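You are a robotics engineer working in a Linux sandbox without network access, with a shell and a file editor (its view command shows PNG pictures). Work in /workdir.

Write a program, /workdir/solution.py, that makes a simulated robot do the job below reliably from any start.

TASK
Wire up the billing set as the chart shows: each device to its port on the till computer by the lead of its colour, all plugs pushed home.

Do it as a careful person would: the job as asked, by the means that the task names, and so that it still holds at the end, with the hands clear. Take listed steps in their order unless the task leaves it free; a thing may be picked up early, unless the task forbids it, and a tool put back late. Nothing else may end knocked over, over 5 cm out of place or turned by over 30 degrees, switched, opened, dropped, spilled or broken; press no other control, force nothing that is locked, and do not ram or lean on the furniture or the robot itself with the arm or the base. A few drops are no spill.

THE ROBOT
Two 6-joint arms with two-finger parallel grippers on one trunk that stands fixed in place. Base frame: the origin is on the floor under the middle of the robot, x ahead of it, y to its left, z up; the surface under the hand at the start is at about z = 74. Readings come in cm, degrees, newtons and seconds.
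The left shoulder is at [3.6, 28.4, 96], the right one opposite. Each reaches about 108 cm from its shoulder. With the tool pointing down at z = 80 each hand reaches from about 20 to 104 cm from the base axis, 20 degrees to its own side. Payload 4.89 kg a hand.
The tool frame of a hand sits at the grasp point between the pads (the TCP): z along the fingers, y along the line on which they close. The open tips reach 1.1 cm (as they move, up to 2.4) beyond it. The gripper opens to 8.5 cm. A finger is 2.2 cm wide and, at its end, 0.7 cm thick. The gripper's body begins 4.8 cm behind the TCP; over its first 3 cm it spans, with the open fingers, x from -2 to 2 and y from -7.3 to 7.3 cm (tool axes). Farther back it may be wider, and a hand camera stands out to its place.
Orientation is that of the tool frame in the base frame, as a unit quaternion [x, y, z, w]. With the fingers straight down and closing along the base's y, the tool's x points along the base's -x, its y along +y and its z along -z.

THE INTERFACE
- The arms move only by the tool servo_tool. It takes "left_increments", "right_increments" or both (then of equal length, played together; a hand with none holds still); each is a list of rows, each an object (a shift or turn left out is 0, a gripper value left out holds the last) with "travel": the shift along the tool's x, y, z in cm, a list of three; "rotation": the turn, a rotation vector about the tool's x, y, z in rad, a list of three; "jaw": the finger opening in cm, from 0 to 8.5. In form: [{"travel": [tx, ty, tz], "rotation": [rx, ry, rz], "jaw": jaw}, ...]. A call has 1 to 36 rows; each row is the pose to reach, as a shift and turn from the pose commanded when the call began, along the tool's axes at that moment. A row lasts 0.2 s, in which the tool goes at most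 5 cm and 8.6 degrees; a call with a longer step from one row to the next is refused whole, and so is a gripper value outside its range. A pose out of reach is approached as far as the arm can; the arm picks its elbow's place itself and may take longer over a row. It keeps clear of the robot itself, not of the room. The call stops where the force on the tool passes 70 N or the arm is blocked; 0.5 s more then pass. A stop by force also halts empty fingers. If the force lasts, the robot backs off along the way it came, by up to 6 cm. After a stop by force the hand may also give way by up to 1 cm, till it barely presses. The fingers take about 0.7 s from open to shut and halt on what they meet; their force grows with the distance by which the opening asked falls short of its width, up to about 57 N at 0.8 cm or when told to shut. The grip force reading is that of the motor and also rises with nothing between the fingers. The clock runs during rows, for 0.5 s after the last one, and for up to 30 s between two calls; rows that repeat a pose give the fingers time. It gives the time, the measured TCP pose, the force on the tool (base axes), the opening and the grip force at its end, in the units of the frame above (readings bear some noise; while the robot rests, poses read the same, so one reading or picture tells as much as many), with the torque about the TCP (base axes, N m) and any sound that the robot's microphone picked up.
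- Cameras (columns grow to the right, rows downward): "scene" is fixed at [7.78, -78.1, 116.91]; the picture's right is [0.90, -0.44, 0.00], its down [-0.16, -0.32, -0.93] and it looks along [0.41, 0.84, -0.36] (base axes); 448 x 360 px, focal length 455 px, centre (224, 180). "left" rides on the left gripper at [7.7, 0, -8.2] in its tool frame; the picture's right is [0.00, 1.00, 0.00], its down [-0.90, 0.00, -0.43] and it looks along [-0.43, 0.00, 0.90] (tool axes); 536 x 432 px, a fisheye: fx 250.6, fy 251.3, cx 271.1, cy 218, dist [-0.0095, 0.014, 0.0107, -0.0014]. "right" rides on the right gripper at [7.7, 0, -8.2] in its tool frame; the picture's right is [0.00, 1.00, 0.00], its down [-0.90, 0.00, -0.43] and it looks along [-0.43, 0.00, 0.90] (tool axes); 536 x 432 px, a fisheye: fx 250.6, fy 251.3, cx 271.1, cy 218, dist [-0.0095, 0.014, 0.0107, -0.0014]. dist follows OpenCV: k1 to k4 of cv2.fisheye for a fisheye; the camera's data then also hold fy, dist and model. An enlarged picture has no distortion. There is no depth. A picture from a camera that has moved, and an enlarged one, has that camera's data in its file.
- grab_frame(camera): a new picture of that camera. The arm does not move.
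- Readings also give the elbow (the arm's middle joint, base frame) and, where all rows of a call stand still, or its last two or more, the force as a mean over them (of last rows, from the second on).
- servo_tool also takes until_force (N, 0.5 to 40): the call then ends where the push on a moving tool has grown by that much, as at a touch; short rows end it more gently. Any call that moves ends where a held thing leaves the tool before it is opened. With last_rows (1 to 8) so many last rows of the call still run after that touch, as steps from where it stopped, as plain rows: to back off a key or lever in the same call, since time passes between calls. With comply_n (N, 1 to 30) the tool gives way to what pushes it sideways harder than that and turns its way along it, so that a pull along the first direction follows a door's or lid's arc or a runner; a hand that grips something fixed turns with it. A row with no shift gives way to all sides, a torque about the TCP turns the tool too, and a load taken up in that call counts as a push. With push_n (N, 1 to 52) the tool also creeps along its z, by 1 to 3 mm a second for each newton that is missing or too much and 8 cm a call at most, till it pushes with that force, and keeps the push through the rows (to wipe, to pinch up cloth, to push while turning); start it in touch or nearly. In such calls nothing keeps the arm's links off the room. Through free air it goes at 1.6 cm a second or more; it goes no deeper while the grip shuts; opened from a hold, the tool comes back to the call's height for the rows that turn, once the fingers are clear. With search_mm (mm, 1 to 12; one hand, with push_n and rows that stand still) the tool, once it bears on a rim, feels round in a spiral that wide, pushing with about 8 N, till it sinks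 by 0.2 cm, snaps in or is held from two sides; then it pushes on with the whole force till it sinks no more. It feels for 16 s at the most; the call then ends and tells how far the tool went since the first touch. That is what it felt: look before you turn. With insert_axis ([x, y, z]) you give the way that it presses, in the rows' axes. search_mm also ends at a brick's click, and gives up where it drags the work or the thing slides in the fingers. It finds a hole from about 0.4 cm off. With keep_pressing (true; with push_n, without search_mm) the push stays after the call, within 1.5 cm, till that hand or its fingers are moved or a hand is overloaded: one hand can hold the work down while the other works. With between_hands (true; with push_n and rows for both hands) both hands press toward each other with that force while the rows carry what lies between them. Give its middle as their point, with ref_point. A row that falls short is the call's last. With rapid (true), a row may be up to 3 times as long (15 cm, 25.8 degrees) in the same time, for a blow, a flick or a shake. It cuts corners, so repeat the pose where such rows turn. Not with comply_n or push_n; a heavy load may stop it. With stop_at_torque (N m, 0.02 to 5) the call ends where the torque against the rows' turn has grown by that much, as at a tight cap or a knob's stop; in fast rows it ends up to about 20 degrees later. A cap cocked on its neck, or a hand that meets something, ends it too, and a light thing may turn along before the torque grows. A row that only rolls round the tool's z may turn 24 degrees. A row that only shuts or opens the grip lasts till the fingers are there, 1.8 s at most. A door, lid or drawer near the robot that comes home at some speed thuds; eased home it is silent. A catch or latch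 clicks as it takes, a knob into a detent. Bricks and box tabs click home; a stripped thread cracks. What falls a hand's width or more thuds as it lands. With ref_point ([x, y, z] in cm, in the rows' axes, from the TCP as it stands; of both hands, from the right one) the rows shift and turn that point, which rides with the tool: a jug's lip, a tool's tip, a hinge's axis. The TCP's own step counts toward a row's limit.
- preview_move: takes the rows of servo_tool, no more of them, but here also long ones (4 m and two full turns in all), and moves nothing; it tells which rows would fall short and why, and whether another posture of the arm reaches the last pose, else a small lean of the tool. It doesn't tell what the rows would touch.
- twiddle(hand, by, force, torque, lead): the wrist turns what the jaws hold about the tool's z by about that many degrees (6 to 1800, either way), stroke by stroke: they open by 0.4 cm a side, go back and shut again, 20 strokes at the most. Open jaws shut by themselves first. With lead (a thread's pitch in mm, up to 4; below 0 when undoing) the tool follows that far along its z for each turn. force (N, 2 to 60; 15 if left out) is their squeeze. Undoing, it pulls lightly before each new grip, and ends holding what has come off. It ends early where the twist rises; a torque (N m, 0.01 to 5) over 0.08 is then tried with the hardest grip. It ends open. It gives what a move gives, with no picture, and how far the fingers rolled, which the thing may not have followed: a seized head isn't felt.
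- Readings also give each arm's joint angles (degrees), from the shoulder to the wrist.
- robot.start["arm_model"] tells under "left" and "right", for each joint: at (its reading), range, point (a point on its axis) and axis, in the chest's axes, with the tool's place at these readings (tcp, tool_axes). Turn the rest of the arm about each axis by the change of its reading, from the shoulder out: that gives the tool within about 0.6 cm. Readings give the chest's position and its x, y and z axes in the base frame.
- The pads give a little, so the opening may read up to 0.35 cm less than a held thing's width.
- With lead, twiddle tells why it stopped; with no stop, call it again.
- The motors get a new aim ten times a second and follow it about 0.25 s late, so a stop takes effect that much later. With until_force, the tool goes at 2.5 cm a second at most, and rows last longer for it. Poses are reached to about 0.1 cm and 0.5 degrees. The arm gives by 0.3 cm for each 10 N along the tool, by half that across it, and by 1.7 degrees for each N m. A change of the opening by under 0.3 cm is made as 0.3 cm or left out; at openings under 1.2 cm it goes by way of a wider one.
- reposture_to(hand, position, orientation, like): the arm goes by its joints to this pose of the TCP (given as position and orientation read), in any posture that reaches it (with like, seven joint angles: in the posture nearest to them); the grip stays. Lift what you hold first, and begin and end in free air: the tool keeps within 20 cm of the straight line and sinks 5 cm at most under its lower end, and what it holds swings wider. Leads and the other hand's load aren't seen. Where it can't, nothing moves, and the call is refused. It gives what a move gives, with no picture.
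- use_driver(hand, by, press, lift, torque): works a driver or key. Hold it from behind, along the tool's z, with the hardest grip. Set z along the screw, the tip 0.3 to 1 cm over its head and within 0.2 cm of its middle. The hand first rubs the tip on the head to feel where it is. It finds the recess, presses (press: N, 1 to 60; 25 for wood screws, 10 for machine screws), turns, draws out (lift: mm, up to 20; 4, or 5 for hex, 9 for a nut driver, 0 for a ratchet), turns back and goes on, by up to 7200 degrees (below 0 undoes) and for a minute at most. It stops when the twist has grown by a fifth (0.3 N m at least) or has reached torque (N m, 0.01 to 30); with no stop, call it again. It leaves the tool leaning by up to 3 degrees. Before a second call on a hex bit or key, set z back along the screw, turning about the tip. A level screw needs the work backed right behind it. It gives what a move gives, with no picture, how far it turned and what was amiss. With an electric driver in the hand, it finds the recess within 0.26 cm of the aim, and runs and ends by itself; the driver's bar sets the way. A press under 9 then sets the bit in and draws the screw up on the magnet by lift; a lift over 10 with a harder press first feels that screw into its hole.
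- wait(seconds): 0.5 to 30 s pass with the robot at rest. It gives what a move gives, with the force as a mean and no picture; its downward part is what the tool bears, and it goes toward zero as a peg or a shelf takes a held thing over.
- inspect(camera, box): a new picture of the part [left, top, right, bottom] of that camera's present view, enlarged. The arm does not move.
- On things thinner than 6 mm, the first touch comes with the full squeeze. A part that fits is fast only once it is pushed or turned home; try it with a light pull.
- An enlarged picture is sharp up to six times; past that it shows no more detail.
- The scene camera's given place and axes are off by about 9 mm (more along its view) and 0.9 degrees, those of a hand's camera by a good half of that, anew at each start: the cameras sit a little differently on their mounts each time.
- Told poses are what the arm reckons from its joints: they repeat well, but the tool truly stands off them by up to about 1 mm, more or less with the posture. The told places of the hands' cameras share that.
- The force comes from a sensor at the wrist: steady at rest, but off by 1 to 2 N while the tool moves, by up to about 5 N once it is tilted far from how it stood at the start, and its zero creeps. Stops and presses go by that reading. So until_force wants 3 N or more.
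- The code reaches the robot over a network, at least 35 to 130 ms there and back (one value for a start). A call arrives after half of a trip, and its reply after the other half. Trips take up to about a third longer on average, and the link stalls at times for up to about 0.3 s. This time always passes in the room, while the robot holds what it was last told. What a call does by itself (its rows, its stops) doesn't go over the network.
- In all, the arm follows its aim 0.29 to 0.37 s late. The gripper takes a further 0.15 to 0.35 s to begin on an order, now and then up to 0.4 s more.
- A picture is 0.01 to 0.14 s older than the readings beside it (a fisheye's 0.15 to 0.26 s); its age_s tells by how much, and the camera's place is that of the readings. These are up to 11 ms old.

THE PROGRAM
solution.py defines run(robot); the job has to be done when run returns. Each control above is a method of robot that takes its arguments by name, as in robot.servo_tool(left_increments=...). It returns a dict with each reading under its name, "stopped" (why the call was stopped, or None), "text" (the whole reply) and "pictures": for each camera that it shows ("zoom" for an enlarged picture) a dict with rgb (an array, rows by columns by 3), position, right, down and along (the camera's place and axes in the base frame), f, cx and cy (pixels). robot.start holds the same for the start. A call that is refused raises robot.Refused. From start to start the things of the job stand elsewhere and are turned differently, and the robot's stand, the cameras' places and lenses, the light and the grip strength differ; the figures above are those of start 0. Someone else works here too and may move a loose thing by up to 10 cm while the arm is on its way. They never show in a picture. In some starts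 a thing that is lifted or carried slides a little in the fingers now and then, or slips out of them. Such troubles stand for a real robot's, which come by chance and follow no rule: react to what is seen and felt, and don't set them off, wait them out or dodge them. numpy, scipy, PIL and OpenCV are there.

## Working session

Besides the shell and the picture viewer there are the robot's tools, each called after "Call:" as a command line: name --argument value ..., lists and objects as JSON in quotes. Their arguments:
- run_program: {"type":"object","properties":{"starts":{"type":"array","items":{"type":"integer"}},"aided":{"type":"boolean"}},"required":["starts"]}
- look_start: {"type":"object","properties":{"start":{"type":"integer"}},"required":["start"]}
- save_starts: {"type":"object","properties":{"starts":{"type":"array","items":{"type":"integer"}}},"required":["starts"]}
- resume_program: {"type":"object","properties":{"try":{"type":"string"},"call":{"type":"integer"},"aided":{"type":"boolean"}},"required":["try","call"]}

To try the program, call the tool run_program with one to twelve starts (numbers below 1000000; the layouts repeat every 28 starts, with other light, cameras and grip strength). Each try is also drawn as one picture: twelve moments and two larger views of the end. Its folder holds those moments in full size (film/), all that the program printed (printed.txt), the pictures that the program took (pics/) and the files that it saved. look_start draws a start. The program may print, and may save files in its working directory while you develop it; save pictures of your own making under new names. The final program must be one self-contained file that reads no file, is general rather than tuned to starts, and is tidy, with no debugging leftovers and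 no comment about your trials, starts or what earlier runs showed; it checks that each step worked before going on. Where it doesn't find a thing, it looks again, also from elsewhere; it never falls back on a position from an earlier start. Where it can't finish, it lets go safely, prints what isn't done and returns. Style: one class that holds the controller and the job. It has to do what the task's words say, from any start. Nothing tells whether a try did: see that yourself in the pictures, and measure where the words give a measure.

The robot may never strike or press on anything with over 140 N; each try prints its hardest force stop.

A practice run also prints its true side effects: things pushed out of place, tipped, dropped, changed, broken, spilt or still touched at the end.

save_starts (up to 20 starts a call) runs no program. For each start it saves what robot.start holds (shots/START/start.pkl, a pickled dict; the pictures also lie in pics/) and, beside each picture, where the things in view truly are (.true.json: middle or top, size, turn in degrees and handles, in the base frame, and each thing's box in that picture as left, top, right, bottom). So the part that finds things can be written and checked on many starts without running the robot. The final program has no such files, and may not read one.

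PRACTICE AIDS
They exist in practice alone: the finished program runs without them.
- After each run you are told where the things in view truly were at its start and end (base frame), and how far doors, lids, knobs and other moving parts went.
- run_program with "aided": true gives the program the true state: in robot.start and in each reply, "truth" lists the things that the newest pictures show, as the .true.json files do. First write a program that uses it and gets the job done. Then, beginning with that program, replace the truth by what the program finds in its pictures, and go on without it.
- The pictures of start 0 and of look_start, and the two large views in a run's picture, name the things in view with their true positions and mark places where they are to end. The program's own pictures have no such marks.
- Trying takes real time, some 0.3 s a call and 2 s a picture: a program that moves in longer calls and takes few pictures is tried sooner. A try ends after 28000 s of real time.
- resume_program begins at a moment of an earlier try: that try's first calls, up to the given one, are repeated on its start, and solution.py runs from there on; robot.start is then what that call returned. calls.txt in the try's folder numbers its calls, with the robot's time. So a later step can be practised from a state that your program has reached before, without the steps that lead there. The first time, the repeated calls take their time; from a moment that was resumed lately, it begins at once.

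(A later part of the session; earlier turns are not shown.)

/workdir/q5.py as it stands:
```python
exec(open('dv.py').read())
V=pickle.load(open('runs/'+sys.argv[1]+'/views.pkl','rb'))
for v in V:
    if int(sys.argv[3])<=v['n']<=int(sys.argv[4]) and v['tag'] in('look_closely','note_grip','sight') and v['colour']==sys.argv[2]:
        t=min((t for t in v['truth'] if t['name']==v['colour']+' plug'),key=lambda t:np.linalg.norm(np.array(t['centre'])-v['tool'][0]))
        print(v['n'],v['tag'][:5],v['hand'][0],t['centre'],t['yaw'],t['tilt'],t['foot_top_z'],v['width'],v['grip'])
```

```bash
cd /workdir && cat mv.py | head -20; python3 mv.py 3 0.5 034_start157:349,354,384,388,393,395; python3 q5.py 034_start157 green 150 340; grep "green" runs/034_start157/log.txt | awk -F'[][ ]' '$2>=150 && $2<=340' | grep -v "rim\|push\|survey" | cut -c1-130
```

```text
exec(open('dv.py').read())
# mv.py cols scale RUN:n1,n2 RUN:n..
ims=[]
for a in sys.argv[3:]:
    r,ns=a.split(':'); ns=[int(x) for x in ns.split(',')]
    for v in load('runs/'+r):
        if v['n'] in ns:
            im=up(bgr(v)); im=(255*(im/255)**.75).astype(np.uint8); im=cv2.resize(im,(536,536)); cv2.putText(im,f"{r[-2:]} {v['n']} {v['tag']}",(5,30),0,1,(0,0,255),2); ims.append(im)
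            if v['truth'] and v['colour']: print(r[-2:],v['n'],v['tag'],[(t['centre'],t['yaw'],t['tilt']) for t in v['truth'] if t['name']==v['colour']+' plug'])
mont(ims,'view/a.png',int(sys.argv[1]),float(sys.argv[2]))
57 349 look_closely [([38.6, 10.4, 74.6], -23.0, 90), ([40.6, -21.3, 75.3], -153.0, 59)]
57 354 note_grip [([38.7, 10.4, 74.6], -21.0, 90), ([40.6, -21.2, 75.2], -152.0, 61)]
57 384 look_closely [([38.6, 10.4, 82.8], -21.0, 90), ([39.7, -19.6, 75.3], -155.0, 58)]
57 388 note_grip [([38.6, 10.4, 82.8], -21.0, 90), ([39.6, -19.7, 75.3], -151.0, 58)]
57 393 sight [([47.0, 22.1, 82.8], -89.0, 90), ([53.6, -4.9, 77.0], -91.0, 58)]
57 395 sight [([47.0, 22.1, 82.8], -89.0, 90), ([55.9, -4.9, 76.9], -91.0, 58)]
159 look_ r [44.2, -19.2, 74.6] 176.0 90 [74.0, 75.2] 3.08 None
163 note_ r [44.2, -19.2, 74.6] 176.0 90 [74.0, 75.2] 2.0 [ 0.58 -0.   -2.12  0.  ]
181 look_ l [45.9, 3.2, 75.0] -26.0 70 [73.7, 76.4] 3.08 None
186 look_ l [45.9, 3.2, 75.0] -26.0 70 [73.7, 76.4] 3.12 None
191 look_ l [45.9, 3.2, 75.0] -26.0 70 [73.7, 76.4] 3.08 None
196 look_ l [45.9, 3.2, 75.0] -26.0 70 [73.7, 76.4] 3.08 None
264 look_ r [46.0, 3.4, 74.6] -31.0 90 [74.0, 75.2] 1.52 None
[155 206s] plan green 10.55 (right)
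[163 218s] ref right green [ 0.14 -2.  ]
[166 221s] look for green left ([49.24 24.39 87.  ]) [49.24 24.55 87.  ]
[166 221s] haul green right 9.52 [  30.37  -20.85 -113.19] 27 [43.57  9.95 66.81]
[172 244s] look for green left ([49.27  9.85 50.  ]) [43.57  9.95 66.81]
[172 244s] haul green right 28.55 [  30.37  -26.85 -117.09] 27 [45.63  2.98 62.91]
[178 259s] look for green left ([45.97  3.22 68.  ]) [45.63  2.98 62.91]
[178 259s] haul green right 20.90 None None [45.97  3.22 68.  ]
[181 263s] NOT SEEN CLOSE left green [45.97  3.22 68.  ]
[183 266s] look for green left ([45.94  3.22 69.  ]) [45.97  3.22 68.  ]
[183 266s] haul green right 20.96 None None [45.94  3.22 69.  ]
[186 269s] NOT SEEN CLOSE left green [45.94  3.22 69.  ]
[188 273s] look for green left ([45.94  3.19 69.  ]) [45.94  3.22 69.  ]
[188 273s] haul green right 20.95 None None [45.94  3.19 69.  ]
[191 276s] NOT SEEN CLOSE left green [45.94  3.19 69.  ]
[193 279s] look for green left ([45.94  3.19 65.  ]) [45.94  3.19 69.  ]
[193 279s] haul green right 20.98 None None [45.94  3.19 65.  ]
[196 283s] NOT SEEN CLOSE left green [45.94  3.19 65.  ]
[196 283s] LAY DOWN green right [ 0.58 -0.   -2.12  0.  ] [  35.64  -19.34 -114.58] 41.86
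[259 374s] plan green 20.87 (left right)
[261 382s] tug green 10.05 right [42.77 -1.65 50.19] 0.40 0 [35.11  4.78 50.19]
```

View /workdir/view/a.png

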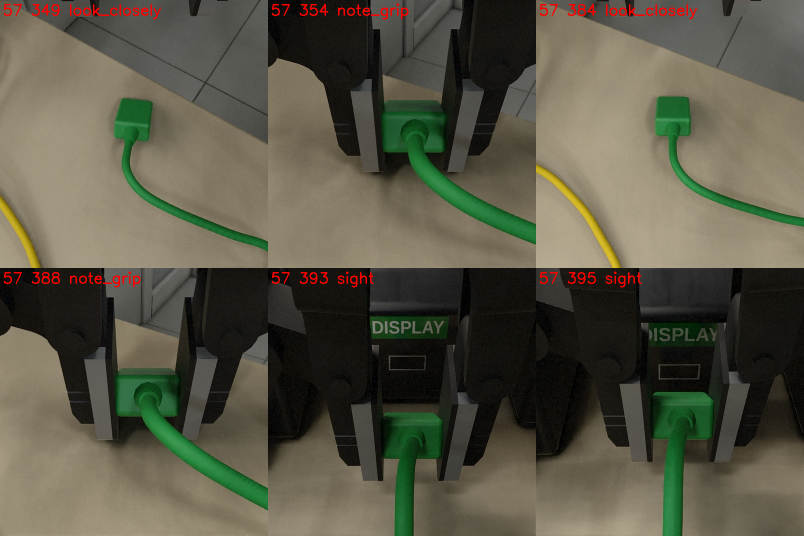

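```bash
cd /workdir && wc -l src/*.py && cat src/d_job.py
```

```text
  279 src/a_head.py
  147 src/b_table.py
  168 src/b_ugrip.py
   99 src/b_vhold.py
  248 src/c_core.py
  787 src/d_job.py
   61 src/z_dev.py
 1789 total

    # ----- the leads on the table -----

    def look_down(self, spots):
        """Views of the table from above, from {hand: (ahead, left)} of the middle of the counter."""
        goals = {hand: (located(self.counter, 95, (ahead - 7.5, left, 0)), tool_axes(0, 0))
                 for hand, (ahead, left) in spots.items()}
        self.convey(goals, jaws=dict.fromkeys(spots, 8.5), step=4, hold=2)
        return [self.look(hand, located(self.counter, TABLE_Z, (ahead - 11, left, 0)), 35)
                for hand, (ahead, left) in spots.items()]

    def survey(self, shift):
        """Look down on the counter with both cameras."""
        self.read_table(self.look_down({hand: (shift[0], shift[1] + SIDE[hand] * 17 - 3) for hand in HANDS}))

    def read_table(self, views):
        """Work out from a left and a right view where each lead lies, and which others lie on it."""
        self.grid = grid = table_grid(self.counter[:2] - (31, 38), self.counter[:2] + (8, 34.5))
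        eyes = [view["eye"] for view in views]
        left, right = (lead_masks(view, grid) for view in views)
        on_left = grid[..., 1] > np.mean(eyes, axis=0)[1]
        masks = {colour: np.where(on_left, left[colour], right[colour]) for colour in COLOURS}
        self.note_plugs(masks, eyes)
        self.courses, self.covers = {}, dict.fromkeys(COLOURS, ())
        for colour, plugs in self.plugs.items():
            seated = self.seats(colour)
            while len(plugs + seated) < 2:
                bulk = cv2.blur(masks[colour], (15, 15))
                start = (plugs + seated + [grid.reshape(-1, 3)[bulk.argmax()]])[0]
                guess = guess_plug(masks, grid, colour, start)
                self.note("guess", colour, guess)
                if guess is None:
                    break
                plugs.append(guess)
            plugs.sort(key=lambda place: -place[1])
            if len(plugs + seated) == 2:
                self.courses[colour] = trace_cable(masks, grid, colour, *plugs, *seated)
                self.covers[colour] = covered_by(masks, grid, colour, self.courses[colour])

    def note_plugs(self, masks, eyes):
        """Note the loose plugs that these masks of the leads show."""
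        self.masks = masks
        for colour in COLOURS:
            self.others[colour] = other_leads(masks, colour)
            loose = [place for place in find_plugs(masks[colour], self.grid, colour, eyes)
                     if clearance(located(place, LYING_Z, [[0, 0, 0]]), self.blocks()) > 0]
            self.plugs[colour] = loose[:len(self.open_ends(colour))]

    def look_for(self, colour, hand, expected):
        """Where the loose plug lies of the lead that the other hand holds.

        If it doesn't show, the place where it was expected is given, and noted as one to avoid.
        """
        side = SIDE[hand]
        left = side * max(side * expected[1], side * self.aim[OTHER[hand]][0][1] + HANDS_APART + 3)
        left = min(left, self.counter[1] + 30)
        view, = self.look_down({hand: (0, left - self.counter[1])})
        masks, seen = lead_masks(view, self.grid), abs(self.grid[..., 1] - left) < 18
        self.note_plugs({other: np.where(seen, masks[other], self.masks[other] * (other != colour))
                         for other in COLOURS}, [view["eye"]])
        self.note("look for", colour, hand, self.plugs[colour], expected)
        if not self.plugs[colour]:
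            self.missed.append(expected)
        return (self.plugs[colour] + [expected])[0]

    def loop(self, colour):
        """The course of a lead between its sockets, as it lies or as it is going to."""
        if colour in self.courses and not self.open_ends(colour):
            return self.courses[colour]
        return loop_between([self.socket(colour, end) for end in ENDS])

    def wired(self):
        return [colour for colour in COLOURS if colour in self.places and not self.open_ends(colour)]

    def loops_over(self, colour):
        """The wired leads that lie on this one."""
        return [other for other in self.covers[colour] if other in self.wired()]

    def near_loop(self, place, loops, margin=0.0):
        """Whether the fingers might catch one of these leads' loops at a place."""
        axis = located(place, 0, patch_points((-0.3, 0.6, 1.5), [0]))
        return any(distance_to(self.loop(other), axis) < 1.6 + margin for other in loops)

    def on_counter(self, place):
        return -25 < place[0] - self.counter[0] < 0 and -30 < place[1] - self.counter[1] < 31

    # ----- planning -----

    def room(self, hand, place, width, side=0):
        """How much the housings and the arm's own base leave to spare for taking something at a place."""
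        place, width = gripped(place, width, side)
        position, axes = grasp_pose(place, 0.35, UPRIGHT if side else TILT)
        wrist = (position - 27 * axes[:, 2])[:2] - ARM_BASE[hand]
        yaw = wrap(place[2])
        if np.linalg.norm(wrist) > 85 or abs(yaw - bearing(wrist)) > 160 or abs(yaw) > 175:
            return -5.0
        return min((np.linalg.norm(wrist) - 28.5) / 2,
                   clearance(position + gripper_points(width + GAPE) @ axes.T, self.blocks()) - 0.4)

    def snag(self, colour, place, width, side=0, margin=0.0):
        """How much the other leads hinder a grasp at a place, and whether one has failed there."""
        plugs = [(plug, plug_block(other)) for other, places in self.plugs.items() for plug in places
                 if other != colour or np.linalg.norm((plug - place)[:2]) > 1.5]
        crowd = crowding(self.others[colour], self.grid, place, width + margin)
        buried = overlaid(self.others[colour], self.grid, place, width + margin)
        missed = any(np.linalg.norm((place - other)[:2]) < 1.5 + margin for other in self.missed)
        barred = (clearance(finger_points(*gripped(place, width, side)), plugs) < 0.05 + margin
                  or (width == CABLE and crowd > 0.1))
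        looped = self.near_loop(place, self.wired(), margin)
        return TOO_AWKWARD * (barred or buried or missed or looped) + min(crowd, 1.5)

    def hindrance(self, colour, hand, plug, margin=0.0):
        """How much hinders a hand in taking a plug, with this much room to spare."""
        width = PLUG[colour].width
        lack = margin - self.room(hand, plug, width)
        return (self.snag(colour, plug, width, 0, margin) + (lack > 0) * (TOO_AWKWARD + min(lack, 4))
                + max(-SIDE[hand] * plug[1], 0) / 15)

    def prospect(self, colour, hand, plug):
        """The hindrance at a place that a plug has yet to be drawn to, and may miss a little."""
        return 0.85 * self.hindrance(colour, hand, plug) + 0.15 * self.hindrance(colour, hand, plug, 1.2)

    def snarl(self, colour, plugs, loops):
        """How badly a lead with these loose plugs would be caught, once wired, on the loops over it.

        It can be drawn out from under them, unless a plug lies within one.
        """
        within = any(depth_in(self.loop(other), plug) > 0 for other in loops for plug in plugs)
        if len(plugs) == 2 and not within:
            return 0.0
        sockets = [self.socket(colour, end)[1] for end in ENDS]
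        ends = [plug[1] for plug in plugs + self.seats(colour)]
        strands = [self.socket(other, end)[1] for other in loops for end in ENDS]
        crossed = [y for y in strands if min(ends) - 2 < y < max(ends) + 2]
        detour = 2 * (np.ptp(sockets + crossed) - np.ptp(sockets))
        return len(loops) + detour / 10 + 2 * TOO_AWKWARD * (np.ptp(sockets) + detour > TAUT)

    def haul_plan(self, colour, hand, holds, here, lift=5):
        """Where a hand had best haul one of the plugs {hand: place} for the other one to be free.

        The hand is here, and this high. Gives the cost, the hand's new place and height (None if it
        is to stay), and where the other plug lies then.
        """
        other, loops = OTHER[hand], self.loops_over(colour)
        plug = holds[other]
        lifts_loop = self.near_loop(holds[hand], loops, 10)
        heights = [height for height in HAUL_REACH if height > lift - 2]
        best = (np.inf, None, None, plug)
        if apart({hand: here, other: plug}):
            cost = self.hindrance(colour, other, plug) + self.snarl(colour, [holds[hand], plug], loops)
            best = (cost, None, None, plug)
        for depth, out, height in itertools.product(range(8, 27, 3), range(16, 38, 3), heights):
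            spot = located(self.counter, 0, (-depth, SIDE[hand] * out, 0))
            far = drawn_along(plug, here, spot, HAUL_REACH[heights[0]], 3)
            far = drawn_along(far, spot, spot, HAUL_REACH[height])
            spot[2] = bearing(spot - far)
            cost = (0.5 + np.linalg.norm((spot - here)[:2]) / 15 + np.linalg.norm((far - plug)[:2]) / 6
                    + height / (6 if lifts_loop else 40) + max(height - 21, 0) / 6
                    + 2 * max(self.counter[0] - far[0] - 26, 0))
            shoved = SIDE[hand] * (plug[1] - far[1]) > 0.5
            if (cost < best[0] and not shoved and apart({hand: spot, other: far}, 3)
                    and self.room(hand, spot, 2) > 0.5):
                cost += self.prospect(colour, other, far) + self.snarl(colour, [holds[hand], far], loops)
                best = min(best, (cost, spot, height, far), key=lambda plan: plan[0])
        return best

    def grasps(self, colour):
        """How awkward it is to take a lead's loose plugs, which hand takes which, and which hands begin."""
        plugs = self.plugs[colour]
        snarl = self.snarl(colour, plugs, self.loops_over(colour))
        if len(plugs) == 1:
            options = [(self.hindrance(colour, hand, plugs[0]) + snarl
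                        + 2 * (self.end_for(colour, hand) == "device" and hand != DEVICE_HAND[colour]),
                        {hand: plugs[0]}, (hand,)) for hand in HANDS]
        else:
            holds = dict(zip(HANDS, plugs))
            costs = {hand: self.hindrance(colour, hand, plug) for hand, plug in holds.items()}
            options = [(sum(costs.values()) + snarl if apart(holds) else np.inf, holds, HANDS)]
            for hand, cost in costs.items():
                worthwhile = cost < min(options[0][0], TOO_AWKWARD)
                haul = self.haul_plan(colour, hand, holds, holds[hand])[0] if worthwhile else np.inf
                options.append((cost + 1 + min(haul, TOO_AWKWARD), holds, (hand,)))
        return min(options, key=lambda option: option[0])

    def end_for(self, colour, hand):
        """The end of a lead that this hand is to plug in."""
        return self.open_ends(colour)[0 if hand == DEVICE_HAND[colour] else -1]

    def order_cost(self, order, cramped):
        """How awkward it is to wire the leads in this order, as each one's loop falls on the later ones.

        A lead should come early if it lies on others, far back or cramped, and at once if it is half wired.
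        """
        cost = 0.0
        for k, colour in enumerate(order):
            plugs = self.plugs[colour]
            points = self.courses[colour][::20] if colour in self.courses else plugs
            loops = self.loops_over(colour) + [
                other for other in order[:k] if any(depth_in(self.loop(other), spot) > 0 for spot in points)]
            depth = self.counter[0] - np.mean(plugs, axis=0)[0]
            cost += (min(self.snarl(colour, plugs, loops) / 2, 4) + len(loops) * (0.5 + 2.5 * cramped[colour])
                     + 2 * sum(self.near_loop(plug, order[:k], 0.8) for plug in plugs)
                     + 8 * len(set(self.covers[colour]) & set(order[k:]))
                     + k * (10 * (len(self.open_ends(colour)) == 1) - 0.15 * depth))
        return cost

    def next_lead(self):
        """The lead to begin with in the best order; the reader's has to wait for the printer to move."""
        ready = [colour for colour in COLOURS if self.plugs[colour] and colour in self.places]
        waiting = self.printer_excess() > 0.8
        cramped = {colour: any(max(self.room(hand, plug, PLUG[colour].width) for hand in HANDS) < 0
                               for plug in self.plugs[colour]) for colour in ready}
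        orders = [order for order in itertools.permutations(ready) if order]
        if waiting and "red" in ready:
            orders = [order for order in orders
                      if order[0] != "red" and "blue" not in order[order.index("red"):]]
        best = min(orders, key=lambda order: 3 * self.setbacks[order[0]] + self.order_cost(order, cramped),
                   default=[None])
        self.note("order", "".join(str(c)[0] for c in best), {c[0]: "".join(o[0] for o in v) for c, v in self.covers.items() if v})  # dev
        return best[0]

    def tug_holds(self, colour):
        """Ways to take a lead: the effort, the hand, the place, width and side, and how far along it is."""
        course = self.courses[colour]
        arc = arc_lengths(course)
        holds = [(plug, PLUG[colour].width, side, length)
                 for plug, length in zip(self.plugs[colour], (0, arc[-1])) for side in (0, 1, -1)]
        for k in np.searchsorted(arc, np.arange(6, arc[-1] - 7, 2.5)):
            yaw = bearing(course[k - 6] - course[k + 6])
            holds += [(np.array([*course[k, :2], wrap(yaw + turn)]), CABLE, 0, arc[k]) for turn in (0, 180)]
        for (place, width, side, length), hand in itertools.product(holds, HANDS):
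            effort = (self.snag(colour, place, width, side) + 2 * (width == CABLE) + 2.5 * abs(side)
                      + abs(wrap(place[2] - 90 * side)) / 60 + max(-SIDE[hand] * place[1], 0) / 5)
            if effort < TOO_AWKWARD and self.room(hand, place, width, side) > 0:
                yield effort, hand, place, width, side, length

    def awkwardness(self, colour, plugs, rate):
        """How awkwardly a lead lies with these loose plugs.

        If it lies stretched across the counter, one free plug is enough to haul the other by.
        """
        snarl = self.snarl(colour, plugs, self.loops_over(colour)) / len(plugs) ** 2
        if len(plugs) == 1:
            return min(rate(colour, hand, plugs[0]) for hand in HANDS) + snarl
        holds = dict(zip(HANDS, sorted(plugs, key=lambda plug: -plug[1])))
        best, worst = sorted(rate(colour, *hold) for hold in holds.items())
        stretched = holds["left"][1] - holds["right"][1] > 34
        return best + (worst / 4 if stretched else worst + TOO_AWKWARD * (not apart(holds))) + snarl

    def tug_result(self, colour, place, target, length):
        """How awkward a lead is left, and how much disorder is made, by drawing it from a place to a target.

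        The place lies this far along the lead.
        """
        course, plugs = self.courses[colour], self.plugs[colour]
< truncated lines 265-519 >
...le, and let go of it."""
        self.move({hand: self.at_height(hand, TABLE_Z + FINGERTIP + 0.4)}, step=0.5, until_force=4)
        self.release({hand: self.width(hand) + GAPE})

    def lift_out(self, colour, plugs):
        """Lift the lead that was taken at these places, and draw it out from under the wired ones."""
        loops = [other for other in self.loops_over(colour)
                 if distance_to(self.loop(other), np.linspace(plugs[0], plugs[-1], 40)) < 1.5]
        self.note("lift", colour, self.covers[colour], self.snarl(colour, plugs, loops))
        poses = {hand: self.at_height(hand, max(self.aim[hand][0][2], LOW_Z)) for hand in self.grips}
        self.convey(poses)
        if len(self.grips) == 2 and loops and not self.snarl(colour, plugs, loops):
            clear = min([self.loop(other)[:, 0].min() - 5 for other in loops] + [self.counter[0] - 20])
            clear = max(clear, 26, self.counter[0] - 27)
            x = {hand: min(self.aim[hand][0][0], clear) for hand in HANDS}
            half = np.sqrt(TAUT ** 2 - (x["left"] - x["right"]) ** 2) / 2
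            across = bearing((x["left"] - x["right"], 2 * half))
            middle = np.clip(np.mean([self.aim[hand][0][1] for hand in HANDS]),
                             0.9 * (26 - x["right"]), 0.9 * (x["left"] - 26))
            drawn = {hand: (np.array([x[hand], middle + SIDE[hand] * half, LOW_Z]),
                            tool_axes(across + 90 * (SIDE[hand] - 1), TILT)) for hand in HANDS}
            if self.convey(drawn, until_force=5):
                poses, self.covers[colour] = drawn, ()
        if self.grips:
            front = min(place[0] for place in self.places.values()) - 8
            self.convey({hand: (np.array([min(position[0], front), position[1], CARRYING_Z]), axes)
                         for hand, (position, axes) in poses.items() if hand in self.grips})

    # ----- plugging -----

    def present(self, colour, end, hand):
        """Bring a hand's plug over the place before a socket, and the other hand out of its way."""
        socket, other = self.socket(colour, end), OTHER[hand]
        aside = self.parked(other)
        if other in self.grips:
            spread = max(27, np.ptp([self.socket(colour, either)[1] for either in ENDS]))
            position = np.array([self.counter[0] - 10, socket[1] + SIDE[other] * spread, CARRYING_Z])
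            aside = position, tool_axes(0, TILT)
        self.convey({hand: raised(plugging_pose(socket, self.grips[hand], 7), 6.5), other: aside})

    def sight(self, colour, end, hand, gap, reach):
        """Hold the plug's tip this far before its socket and look for that within reach.

        Gives the view (None if the hand didn't get there) and whether it shows the socket.
        """
        socket, gap = self.socket(colour, end), gap + PLUG[colour].tip
        if hand in self.grips:
            self.move({hand: plugging_pose(socket, self.grips[hand], gap)}, step=0.5, hold=2, until_force=12)
        if hand not in self.grips or self.reading["stopped"]:
            return None, False
        view = self.look(hand, located(socket, SOCKET_Z, [-gap / 2 - 1.4, 0, 0]), 18)
        score, place = find_rim(view, socket, colour, reach)
        shade = label_shade(view, place)
        label = min(COLOURS, key=lambda other: np.linalg.norm(shade - self.shades[hand][other]))
        self.note("RIM" if score < 0.6 or label != colour else "rim", colour, end, score, label, (place - socket)[:2])  # dev
        found = score > 0.3 and label == colour
        if found:
            self.set_socket(colour, end, place)
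        return view, found

    def approach(self, colour, end, hand):
        """Bring a plug right before its socket, even if that has moved; tells whether it is there."""
        for _ in range(2):
            self.present(colour, end, hand)
            far, found = self.sight(colour, end, hand, 3.5, 1.5)
            near, found = self.sight(colour, end, hand, 1.3, 0.5) if found else (None, False)
            if near and (self.follow_grip(hand, [far, near], colour, 0.22) or found):
                return True
            if hand not in self.grips or not self.find_again(hand, colour, end) or hand not in self.grips:
                break
        return False

    def back_off(self, colour, end, hand):
        """Draw a plug back from its socket and see anew where both are; tells whether it came free."""
        self.move({hand: self.shifted(hand, -1.5 * heading(self.socket(colour, end)[2]))}, step=0.5)
        near, found = self.sight(colour, end, hand, 1.3, 1.2)
        far, again = self.sight(colour, end, hand, 2.8, 0.5 if found else 1.2) if near else (None, False)
        if far and (found or again):
            self.follow_grip(hand, [far, near], colour, 0.12)
            return True
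        return False

    def push(self, colour, end, hand, gap):
        """Push the plug in from this gap, and note it as filling the socket if it snaps home or sticks there.

        If it bears on the rim, the hole is felt for. If it jams, it is let go to right itself and is
        pushed again. A device slides back to the rail behind it first; after a long way it is drawn out.
        """
        socket = self.socket(colour, end)
        ahead = heading(socket[2])
        home, axes = plugging_pose(socket, self.grips[hand], 0)
        if not self.move({hand: (home - gap * ahead, axes)}, step=1, hold=2):
            return
        rest = self.force(hand)
        self.trace = []  # dev
        snapped, way = self.press(hand, ahead, rest)
        stuck, slid = False, max(way - gap + 0.5, 0)
        if not snapped and hand in self.grips:
            self.move({hand: self.aim[hand]}, touching=True, push_n=48, search_mm=5,
                      insert_axis=(ahead @ axes).tolist())
            snapped, self.aim[hand] = self.heard_snap(), self.pose(hand)
            self.trace.append(f"SEARCH {(self.pose(hand)[0] - home) @ level_axes(socket[2])} {self.reading.get('heard')} {(self.reading['stopped'] or '')[28:50]}")  # dev
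        if not snapped and hand in self.grips:
            self.move({hand: self.shifted(hand, -0.6 * ahead)}, step=0.25, hold=2, touching=True)
            stuck = (self.force(hand) - rest) @ ahead > 3
            self.trace.append(f"PULL {(self.force(hand) - rest) @ ahead:.1f}")  # dev
        if stuck:
            self.move({hand: self.pose(hand)}, {hand: PLUG[colour].width + 0.5}, hold=3, touching=True)
            self.shut([hand])
            snapped = self.press(hand, ahead, rest)[0]
        self.note("push" if snapped else "PUSH FAILED", colour, end, " ".join(self.trace))
        self.set_socket(colour, end, socket + slid * ahead)
        if snapped or stuck:
            self.filled[colour, end] = snapped
        if snapped and slid > 3.5:
            self.draw_aside(colour, end, hand, (3 - slid) * ahead)

    def press(self, hand, ahead, rest):
        """Go ahead in short steps, till a plug snaps or the force has grown from its rest to the most it may.

        Gives whether it snapped, and how far the hand went before it met firm resistance.
        """
        start, (position, axes) = self.pose(hand)[0], self.aim[hand]
        load, snapped, moved, way = 0.0, False, True, 0.0
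        while moved and load < 39 and (position - start) @ ahead < 13 and not snapped and hand in self.grips:
            position = position + (0.45 if load < 6 else 0.25) * ahead
            moved = self.move({hand: (position, axes)}, step=0.25, touching=True)
            load, snapped = (rest - self.force(hand)) @ ahead, self.heard_snap()
            if load < 12:
                way = (self.pose(hand)[0] - start) @ ahead
            self.trace.append(f"{(self.pose(hand)[0] - start) @ ahead:.1f}:{load:.0f}")  # dev
        self.move({hand: self.pose(hand)}, touching=True)
        return snapped, way

    def heard_snap(self):
        return "snap" in str(self.reading.get("heard"))

    def draw_aside(self, colour, end, hand, shift):
        """Slide a device over the table by the seated plug that a hand holds."""
        self.move({hand: self.shifted(hand, shift)}, step=0.25, touching=True)
        self.set_socket(colour, end, self.socket(colour, end) + shift)

    def leave(self, colour, end, hand):
        """Let go of a seated plug; the printer is first drawn aside by it if the reader needs room."""
        excess = self.printer_excess()
        if (colour, end) == ("blue", "device") and self.filled[colour, end] and excess > 0.3:
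            self.draw_aside(colour, end, hand, min(excess, 2.5) * heading(self.places[colour][2] + 90))
        self.release({hand: PLUG[colour].width + 0.8})

    def plug_in(self, colour, end, hand):
        """Put the plug that a hand holds into a socket; if that fails twice, the plug is laid down.

        One that neither snaps home nor comes free again is left in the socket, to be checked.
        """
        for _ in range(2 * self.approach(colour, end, hand)):
            _, _, up, pitch = self.grips[hand]
            if not (-3.0 < up < -1.3 and -22 < pitch < 16):
                break
            self.push(colour, end, hand, PLUG[colour].tip + 0.5)
            if (colour, end) in self.filled or not self.back_off(colour, end, hand):
                self.filled.setdefault((colour, end), False)
                self.leave(colour, end, hand)
                return
        if hand in self.grips:
            self.lay_down(colour, hand)

    def take_seated(self, colour, end, hand, gap):
        """Close a hand on a plug that sticks in its socket, this far from home."""
        place, width = self.seat_of(colour, end, gap), PLUG[colour].width
        position, axes = grasp_pose(place, SOCKET_Z - TABLE_Z - 0.3)
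        self.move({hand: (position + (-3, 0, 12), axes), OTHER[hand]: self.parked(OTHER[hand])},
                  {hand: width + GAPE})
        if self.move({hand: (position + (-0.4, 0, 2.5), axes)}, step=0.5, until_force=8):
            if self.move({hand: (position, axes)}, step=0.5, until_force=8):
                self.shut([hand])
        self.note("take seated", colour, end, gap, self.width(hand))
        if abs(self.width(hand) - width) > 0.2:
            self.release({hand: width + 0.8})
            return False
        self.note_grip(hand, colour, place, SOCKET_Z)
        return True

    def wire(self, colour):
        """One go at a lead: free it, or take its loose plugs and put them in."""
        awkward, holds, first = self.grasps(colour)
        self.note("plan", colour, awkward, first)
        if awkward >= TOO_AWKWARD and self.tug(colour):
            self.setbacks[colour] += 0.3
            return
        if all(self.room(hand, holds[hand], PLUG[colour].width) > 0 for hand in first):
            self.pick_up(colour, holds, first)
        for hand in (DEVICE_HAND[colour], OTHER[DEVICE_HAND[colour]]):
            if hand in self.grips:
                self.plug_in(colour, self.end_for(colour, hand), hand)
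        if self.open_ends(colour):
            self.setbacks[colour] += 1

    def check(self, colour, end):
        """See whether a plug is home; one that isn't is pushed again or counted as loose."""
        hand, snapped, best = DEVICE_HAND[colour], self.filled[colour, end], (0.0, 0.0)
        for yaw in (0, 22, -22):
            socket = self.socket(colour, end)
            target = located(socket, LABEL_Z, [0, 0, 0])
            pose = viewpoint(target, 21, socket[2] + yaw, 16)
            self.move({hand: pose, OTHER[hand]: self.parked(OTHER[hand])}, {hand: 8.5}, hold=2)
            view = self.look(hand, target - (1, 0, 1), 12)
            contrast, place = find_labels(view, socket, (1.5, 1.5), {colour: 0}, self.shades[hand], (0,))
            place, misfit = fit_labels(view, place, {colour: 0})
            place[2] = socket[2]
            score, gap = plug_gap(view, place, colour)
            rim = find_rim(view, place, colour, 0.3)[0]
            self.note("check" if contrast > 0.2 and misfit < 0.08 and score > 0.3 and gap < 0.3 and rim < 0.5 else "CHECK", colour, end, place - socket, contrast, misfit, rim, score, gap)
            if contrast < 0.1 or misfit > 0.08:
                continue
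            if rim > 0.85:
                del self.filled[colour, end]
                return False
            if score > 0.25 and gap < (0.4 if snapped else 0.1):
                self.filled[colour, end] = True
                return True
            self.set_socket(colour, end, place)
            best = max(best, (score, gap))
        if snapped and best[0] <= 0.25:
            return True
        del self.filled[colour, end]
        self.repushes[colour, end] += 1
        if self.take_seated(colour, end, hand, best[1]):
            self.push(colour, end, hand, best[1])
            self.filled.setdefault((colour, end), False)
            self.leave(colour, end, hand)
        return False

    def work(self):
        """Wire one lead after another, till all plugs are seen to be home."""
        self.find_counter()
        for hand in HANDS:
            self.calibrate(hand)
        shifts = itertools.cycle(((3, 6), (-3, -6), (0, 0)))
        shift = (0, 0)
        for _ in range(30):
            self.find_set()
            complete = len(self.filled) == len(COLOURS) * len(ENDS)
            doubtful = [key for key, sure in self.filled.items()
                        if (complete or not sure) and self.repushes[key] < 3]
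            if not all(self.check(*key) for key in sorted(doubtful, key=lambda key: -self.socket(*key)[1])):
                continue
            if complete:
                return True
            if self.printer_excess() > 0.8 and self.filled.get(("blue", "device")):
                if self.take_seated("blue", "device", "left", 0):
                    self.leave("blue", "device", "left")
            self.survey(shift)
            colour = self.next_lead()
            if colour:
                self.wire(colour)
            if not colour or self.open_ends(colour):
                shift = next(shifts)
        return False

    def run(self):
        """Do the job, take the hands away, and tell what is left undone."""
        try:
            checked = self.work()
        except Exception as error:
            checked = False
            self.note("CRASH", traceback.format_exc())
            print(f"Stopped: {error}")
        for hand in HANDS:
            if hand in self.grips:
                self.set_down(hand)
        self.move({hand: self.at_height(hand, 102) for hand in HANDS})
        self.move({hand: self.parked(hand) for hand in HANDS})
        undone = [key for key in itertools.product(COLOURS, ENDS) if not self.filled.get(key)]
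        for colour, end in undone:
            where = DEVICE[colour] if end == "device" else end
            print(f"Not done: the {colour} lead is not home in the {where}.")
        if not checked and not undone:
            print("Not done: some plugs could not be seen to be home.")
```

```bash
cd /workdir && sed -n 262,522p src/d_job.py
```

```text
        if (taut or not all(map(self.on_counter, moved))
                or any(distance_to(self.loop(other), path) < 1.8 for other in self.wired())):
            return np.inf, np.inf
        crossed = sum(distance_to(self.courses[other], path) < 0.8 for other in set(self.courses) - {colour})
        disorder = crossed * (1 + max(place[0] - target[0], 0) / 2) + slack * (len(plugs) - 1) / 5
        return self.awkwardness(colour, ends, self.prospect), disorder

    def tug_plans(self, colour):
        """Ways to draw a lead a short way to where its plugs are freer, the best first.

        Each is its cost, the hand, the place, width and side of what that takes, and the place to draw it to.
        """
        plans, wanted = [], self.awkwardness(colour, self.plugs[colour], self.hindrance) - 3
        holds = sorted(self.tug_holds(colour), key=lambda hold: hold[0]) if colour in self.courses else []
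        for effort, hand, place, width, side, length in holds:
            least = min([plan[0] + 2 for plan in plans], default=np.inf)
            for distance, way in itertools.product((3, 5, 7, 10, 14, 19, 25, 32), range(0, 360, 20)):
                target, cost = place + distance * heading(way), effort + distance / 3
                if width != CABLE:
                    target[2] = bearing(target - self.courses[colour][0 if length else -1])
                if cost < least and self.on_counter(target) and self.room(hand, target, width, side) > 0.3:
                    result, trouble = self.tug_result(colour, place, target, length)
                    if result < wanted and cost + result + trouble < least:
                        least = cost + result + trouble
                        plans.append((least, hand, place, width, side, target))
        return sorted(plans, key=lambda plan: plan[0])

    # ----- taking and leaving -----

    def take(self, colour, holds, width, side=0):
        """Close the hands on a lead at {hand: place}, on its plugs or, if that thin, its cable."""
        cable = width == CABLE
        tilt = UPRIGHT if cable or side else TILT
        goals, openings = {}, {}
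        for hand, place in holds.items():
            spot, span = gripped(place, width, side)
            goals[hand], openings[hand] = raised(grasp_pose(spot, 0, tilt), 11), span + GAPE
        failed = [hand for hand, pose in goals.items() if not self.reaches(hand, pose, raised(pose, -11))]
        if failed: self.note("NO REACH", failed, holds)  # dev
        if failed or not self.move(goals, openings, hold=2):
            self.missed += [holds[hand] for hand in failed or holds]
            return False
        places = {}
        for hand, place in holds.items():
            places[hand], crowd = self.look_closely(hand, colour, place, width, side)
            if places[hand] is None:
                self.note("NOT SEEN CLOSE", hand, colour, place)
                self.missed.append(place)
                return False
            height = 0.08 if cable else 0.45 if side else 0.6 if crowd > 0.1 else 0.33
            goals[hand] = grasp_pose(gripped(places[hand], width, side)[0], height, tilt)
        self.move({hand: raised(pose, 2) for hand, pose in goals.items()}, hold=0)
        if not self.move(goals, step=0.5, until_force=10):
            failed = [max(goals, key=lambda hand: self.force(hand)[2])]
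        if all(self.pose(hand)[0][2] < pose[0][2] + 0.25 for hand, pose in goals.items()):
            self.shut(goals)
            expected, tolerance = (3.45, 0.85) if side else (width, 0.25 if cable else 0.14)
            failed = [hand for hand in goals if abs(self.width(hand) - expected) > tolerance]
        if failed or max(self.pose(hand)[0][2] for hand in goals) > 76.9: self.note("grasp", colour, failed, {hand: (self.width(hand), self.pose(hand)[0][2]) for hand in goals})  # dev
        if failed:
            on_edge = [hand for hand in failed
                       if not cable and not side and abs(self.width(hand) - PLUG[colour].thickness) < 0.12]
            self.missed += [places[hand] for hand in failed if hand not in on_edge]
            for hand in on_edge:
                self.turn_over(colour, hand, places[hand])
            self.release(openings)
        elif not cable and not side:
            for hand, place in places.items():
                self.note_grip(hand, colour, place, TABLE_Z + PLUG[colour].thickness / 2)
        return not failed

    def turn_over(self, colour, hand, place):
        """Tip a plug that was taken as it lay on its side over to where there is room, and let go of it."""
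        upright, middle = raised(self.aim[hand], 2.2), located(place, LYING_Z + 2.2, [0, 0, 0])
        self.rolls[colour] += 1
        way = (-1) ** self.rolls[colour]
        for roll in (58 * way, 44 * way, -58 * way, -44 * way) if self.rolls[colour] < 4 else ():
            turn = Rotation.from_rotvec(np.radians(roll) * heading(place[2])).as_matrix()
            position, axes = middle + turn @ (upright[0] - middle), turn @ upright[1]
            if (clearance(position + gripper_points(2.5) @ axes.T, self.blocks()) > 1
                    and self.reaches(hand, upright, (position, axes))):
                self.note("TURN OVER", colour, hand, roll)
                self.move({hand: upright}, step=1, hold=0)
                self.move({hand: (position, axes)}, step=0.5, until_force=8)
                self.move({hand: self.aim[hand]}, {hand: PLUG[colour].width + 0.8}, hold=3, touching=True)
                self.move({hand: self.shifted(hand, -3 * self.aim[hand][1][:, 2])}, step=1, hold=0)
                self.move({hand: raised(upright, 4)}, step=1)
                return
        self.missed.append(place)

    def look_closely(self, hand, colour, place, width, side):
        """The exact place of the plug or cable under a hand, or None, and how crowded it is there."""
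        view = self.look(hand, located(place, LYING_Z, [0, 0, 0]), 19)
        grid = table_grid(place[:2] - 6, place[:2] + 6)
        masks = lead_masks(view, grid)
        found = (find_cable(masks[colour], grid, place) if width == CABLE else
                 [align_front(masks[colour], grid, seen, colour, view["eye"])
                  for seen in find_plugs(masks[colour], grid, colour, [view["eye"]])])
        others = other_leads(masks, colour)
        for seen in found:
            same = np.linalg.norm((seen - place)[:2]) < 1.8 and abs(wrap(seen[2] - place[2])) < 25
            if same and self.room(hand, seen, width, side) > -0.3 and not overlaid(others, grid, seen, width):
                return seen, crowding(others, grid, seen, width)
        return None, 0.0

    def shut(self, hands):
        self.move({hand: self.aim[hand] for hand in hands}, dict.fromkeys(hands, 0.0), hold=3, touching=True)

    def note_grip(self, hand, colour, place, z):
        """Remember where in the hand a plug sits that lay level, and how far off the camera reads that."""
        position, axes = self.pose(hand)
        middle = located(place, z, [0, 0, 0])
        self.grips[hand] = grip = np.r_[(middle - position) @ hand_axes(axes) * (1, 0, 1), 0]
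        self.misreadings[hand].append(fit_grip([self.look(hand, middle, 18)], grip, colour) - grip)
        self.note("ref", hand, colour, self.misreadings[hand][-1][2:])

    def follow_grip(self, hand, views, colour, tolerance):
        """Tell whether the tip of a held plug has slid by more than this, and note how it sits then."""
        expected = self.grips[hand] * (1, 0, 1, 1) + np.median(self.misreadings[hand], axis=0)
        seen = fit_grip(views, expected, colour)
        _, _, rise, pitch = seen - expected
        tip_rise = rise + (BODY / 2 + PLUG[colour].tip) * np.radians(pitch)
        slid = abs(tip_rise) > tolerance or abs(pitch) > 40 * tolerance
        if slid:
            self.grips[hand] = self.grips[hand] + seen - expected
        self.grips[hand][1] = 0.7 * np.mean([held_aside(view, seen, colour) for view in views])
        self.note("SLID" if slid else "grip", hand, colour, (seen - expected)[2:], self.grips[hand][1])  # dev
        return slid

    def release(self, openings):
        """Open the hands by so much and lift them off."""
        for hand in openings:
            self.grips.pop(hand, None)
        self.move({hand: self.aim[hand] for hand in openings}, openings, hold=2, touching=True)
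        self.move({hand: raised(self.aim[hand], 2) for hand in openings}, step=1, hold=0)
        poses = {hand: self.at_height(hand, 90) for hand in openings}
        self.convey({hand: (position - hand_axes(axes)[:, 0], axes)
                     for hand, (position, axes) in poses.items()})

    def tug(self, colour):
        """Draw a lead across the table to where its plugs can be taken; tells whether that was tried."""
        for cost, hand, place, width, side, target in self.tug_plans(colour):
            (start, span), (end, _) = gripped(place, width, side), gripped(target, width, side)
            self.make_way(OTHER[hand], start, end)
            if self.reaches(hand, grasp_pose(start, 0), grasp_pose(end, 0)):
                break
        else:
            return False
        self.note("tug", colour, cost, hand, place, width, side, target)
        if self.take(colour, {hand: place}, width, side):
            position, axes = self.aim[hand]
            self.move({hand: (position + 1.8 * UP, axes)}, step=1, hold=0)
            drawn = position + np.r_[(end - start)[:2], 1.8], level_axes(end[2] - start[2]) @ axes
            self.move({hand: drawn}, step=0.5, hold=0, until_force=5)
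            self.move({hand: self.at_height(hand, position[2] + 0.2)}, step=0.5, until_force=6)
            self.release({hand: span + GAPE})
        return True

    def haul(self, hand, spot, height):
        """Draw a lead along by the plug in a hand, to a spot and up to a height there.

        From high up the hand comes down a little again, for the other plug to lie flat.
        """
        self.make_way(OTHER[hand])
        pose = grasp_pose(spot, 0)
        for lift in (max(self.lift_of(hand), 5), height):
            if not self.convey({hand: raised(pose, lift)}, until_force=5):
                break
        if self.lift_of(hand) > 22:
            self.convey({hand: raised(self.aim[hand], 20 - self.lift_of(hand))})

    def fetch(self, colour, holds):
        """With one of the plugs {hand: place} in hand, haul the other free; tells whether that was taken."""
        hand, = self.grips
        other, width, hauls = OTHER[hand], PLUG[colour].width, 0
        self.convey({hand: self.at_height(hand, max(self.aim[hand][0][2], LOW_Z)),
                     other: self.at_height(other, max(self.aim[other][0][2], 95))})
        for _ in range(6):
            plug = holds[other] = self.look_for(colour, other, holds[other])
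            if hand not in self.grips:
                break
            here, lift = self.aim[hand][0], self.lift_of(hand)
            cost, spot, height, far = self.haul_plan(colour, hand, holds, here, lift)
            self.note("haul", colour, hand, cost, spot, height, far)
            if spot is not None and hauls < 4:
                holds[other], hauls = far, hauls + 1
                self.haul(hand, spot, height)
            elif cost >= 2 * TOO_AWKWARD or self.room(other, plug, width) < -0.2:
                break
            elif self.take(colour, {other: plug}, width):
                return True
        return False

    def pick_up(self, colour, holds, first):
        """Take a lead's loose plugs {hand: place}, with these hands first, and lift it.

        A plug that slips out is fetched again, and so is one that sat askew and was laid down for it.
        If the second plug can't be had, the first is laid down; only after several such setbacks
        is it kept, to be plugged in by itself.
        """
        if len(first) == 1:
            self.make_way(OTHER[first[0]], holds[first[0]])
        if not self.take(colour, {hand: holds[hand] for hand in first}, PLUG[colour].width):
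            return
        for rounds_left in (3, 2, 1, 0):
            complete = len(self.grips) in (0, len(holds)) or self.fetch(colour, holds)
            if not complete and self.grips and self.setbacks[colour] < 2:
                hand, = self.grips
                self.lay_down(colour, hand, holds[OTHER[hand]])
            if self.grips:
                self.lift_out(colour, list(holds.values()))
            hand = next((hand for hand in self.grips if self.askew(colour, hand)), None)
            if hand and len(self.grips) == len(holds) and rounds_left and self.retakes[colour] < 2:
                self.retakes[colour] += 1
                self.note("RETAKE", colour, hand)
                far = self.aim[OTHER[hand]][0] if len(holds) == 2 else None
                holds[hand] = self.lay_down(colour, hand, far)
            if not complete or len(self.grips) in (0, len(holds)):
                break

    def askew(self, colour, hand):
        """Whether the plug in a hand didn't lie flat on the table when it was taken."""
        _, _, rise, pitch = self.misreadings[hand][-1]
        return abs(rise) > 0.35 or abs(pitch) > 5 or self.width(hand) > PLUG[colour].width + 0.06

    def lay_down(self, colour, hand, far=None):
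        """Put the plug that a hand holds on a free spot of the table nearby, and give that spot.

        If the far place of the other plug is given, a spot is preferred where the lead comes to lie straight.
        """
        here, width = self.aim[hand][0], PLUG[colour].width
        yaw = bearing(hand_axes(self.aim[hand][1])[:, 0])
        costs = {(*here[:2], yaw): np.inf}
        for x, y in itertools.product(here[0] + np.arange(-14, 15), here[1] + np.arange(-14, 15)):
            spot = np.array([x, y, yaw if far is None else bearing((x, y) - far[:2])])
            slack = 0 if far is None else TAUT - 1 - np.linalg.norm((spot - far)[:2])
            inside = self.on_counter(spot) and x > self.counter[0] - 22
            if slack >= 0 and inside and self.room(hand, spot, width) > 2:
                costs[tuple(spot)] = (np.linalg.norm((spot - here)[:2]) + 2 * slack
                                      + 4 * self.snag(colour, spot, width, 0, 1)
                                      + 15 * area_under(self.others[colour], self.grid, spot, (-6, 3), 1.5))
        spot = np.array(min(costs, key=costs.get))
        self.note("LAY DOWN", colour, hand, self.grips[hand], spot, min(costs.values()))
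        self.convey({hand: raised(grasp_pose(spot, 0), 4)}, until_force=8)
        self.set_down(hand)
        return spot

    def set_down(self, hand):
        """Lower what a hand holds onto the table, and let go of it."""
        self.move({hand: self.at_height(hand, TABLE_Z + FINGERTIP + 0.4)}, step=0.5, until_force=4)
        self.release({hand: self.width(hand) + GAPE})

    def lift_out(self, colour, plugs):
        """Lift the lead that was taken at these places, and draw it out from under the wired ones."""
        loops = [other for other in self.loops_over(colour)
                 if distance_to(self.loop(other), np.linspace(plugs[0], plugs[-1], 40)) < 1.5]
        self.note("lift", colour, self.covers[colour], self.snarl(colour, plugs, loops))
        poses = {hand: self.at_height(hand, max(self.aim[hand][0][2], LOW_Z)) for hand in self.grips}
        self.convey(poses)
        if len(self.grips) == 2 and loops and not self.snarl(colour, plugs, loops):
            clear = min([self.loop(other)[:, 0].min() - 5 for other in loops] + [self.counter[0] - 20])
```

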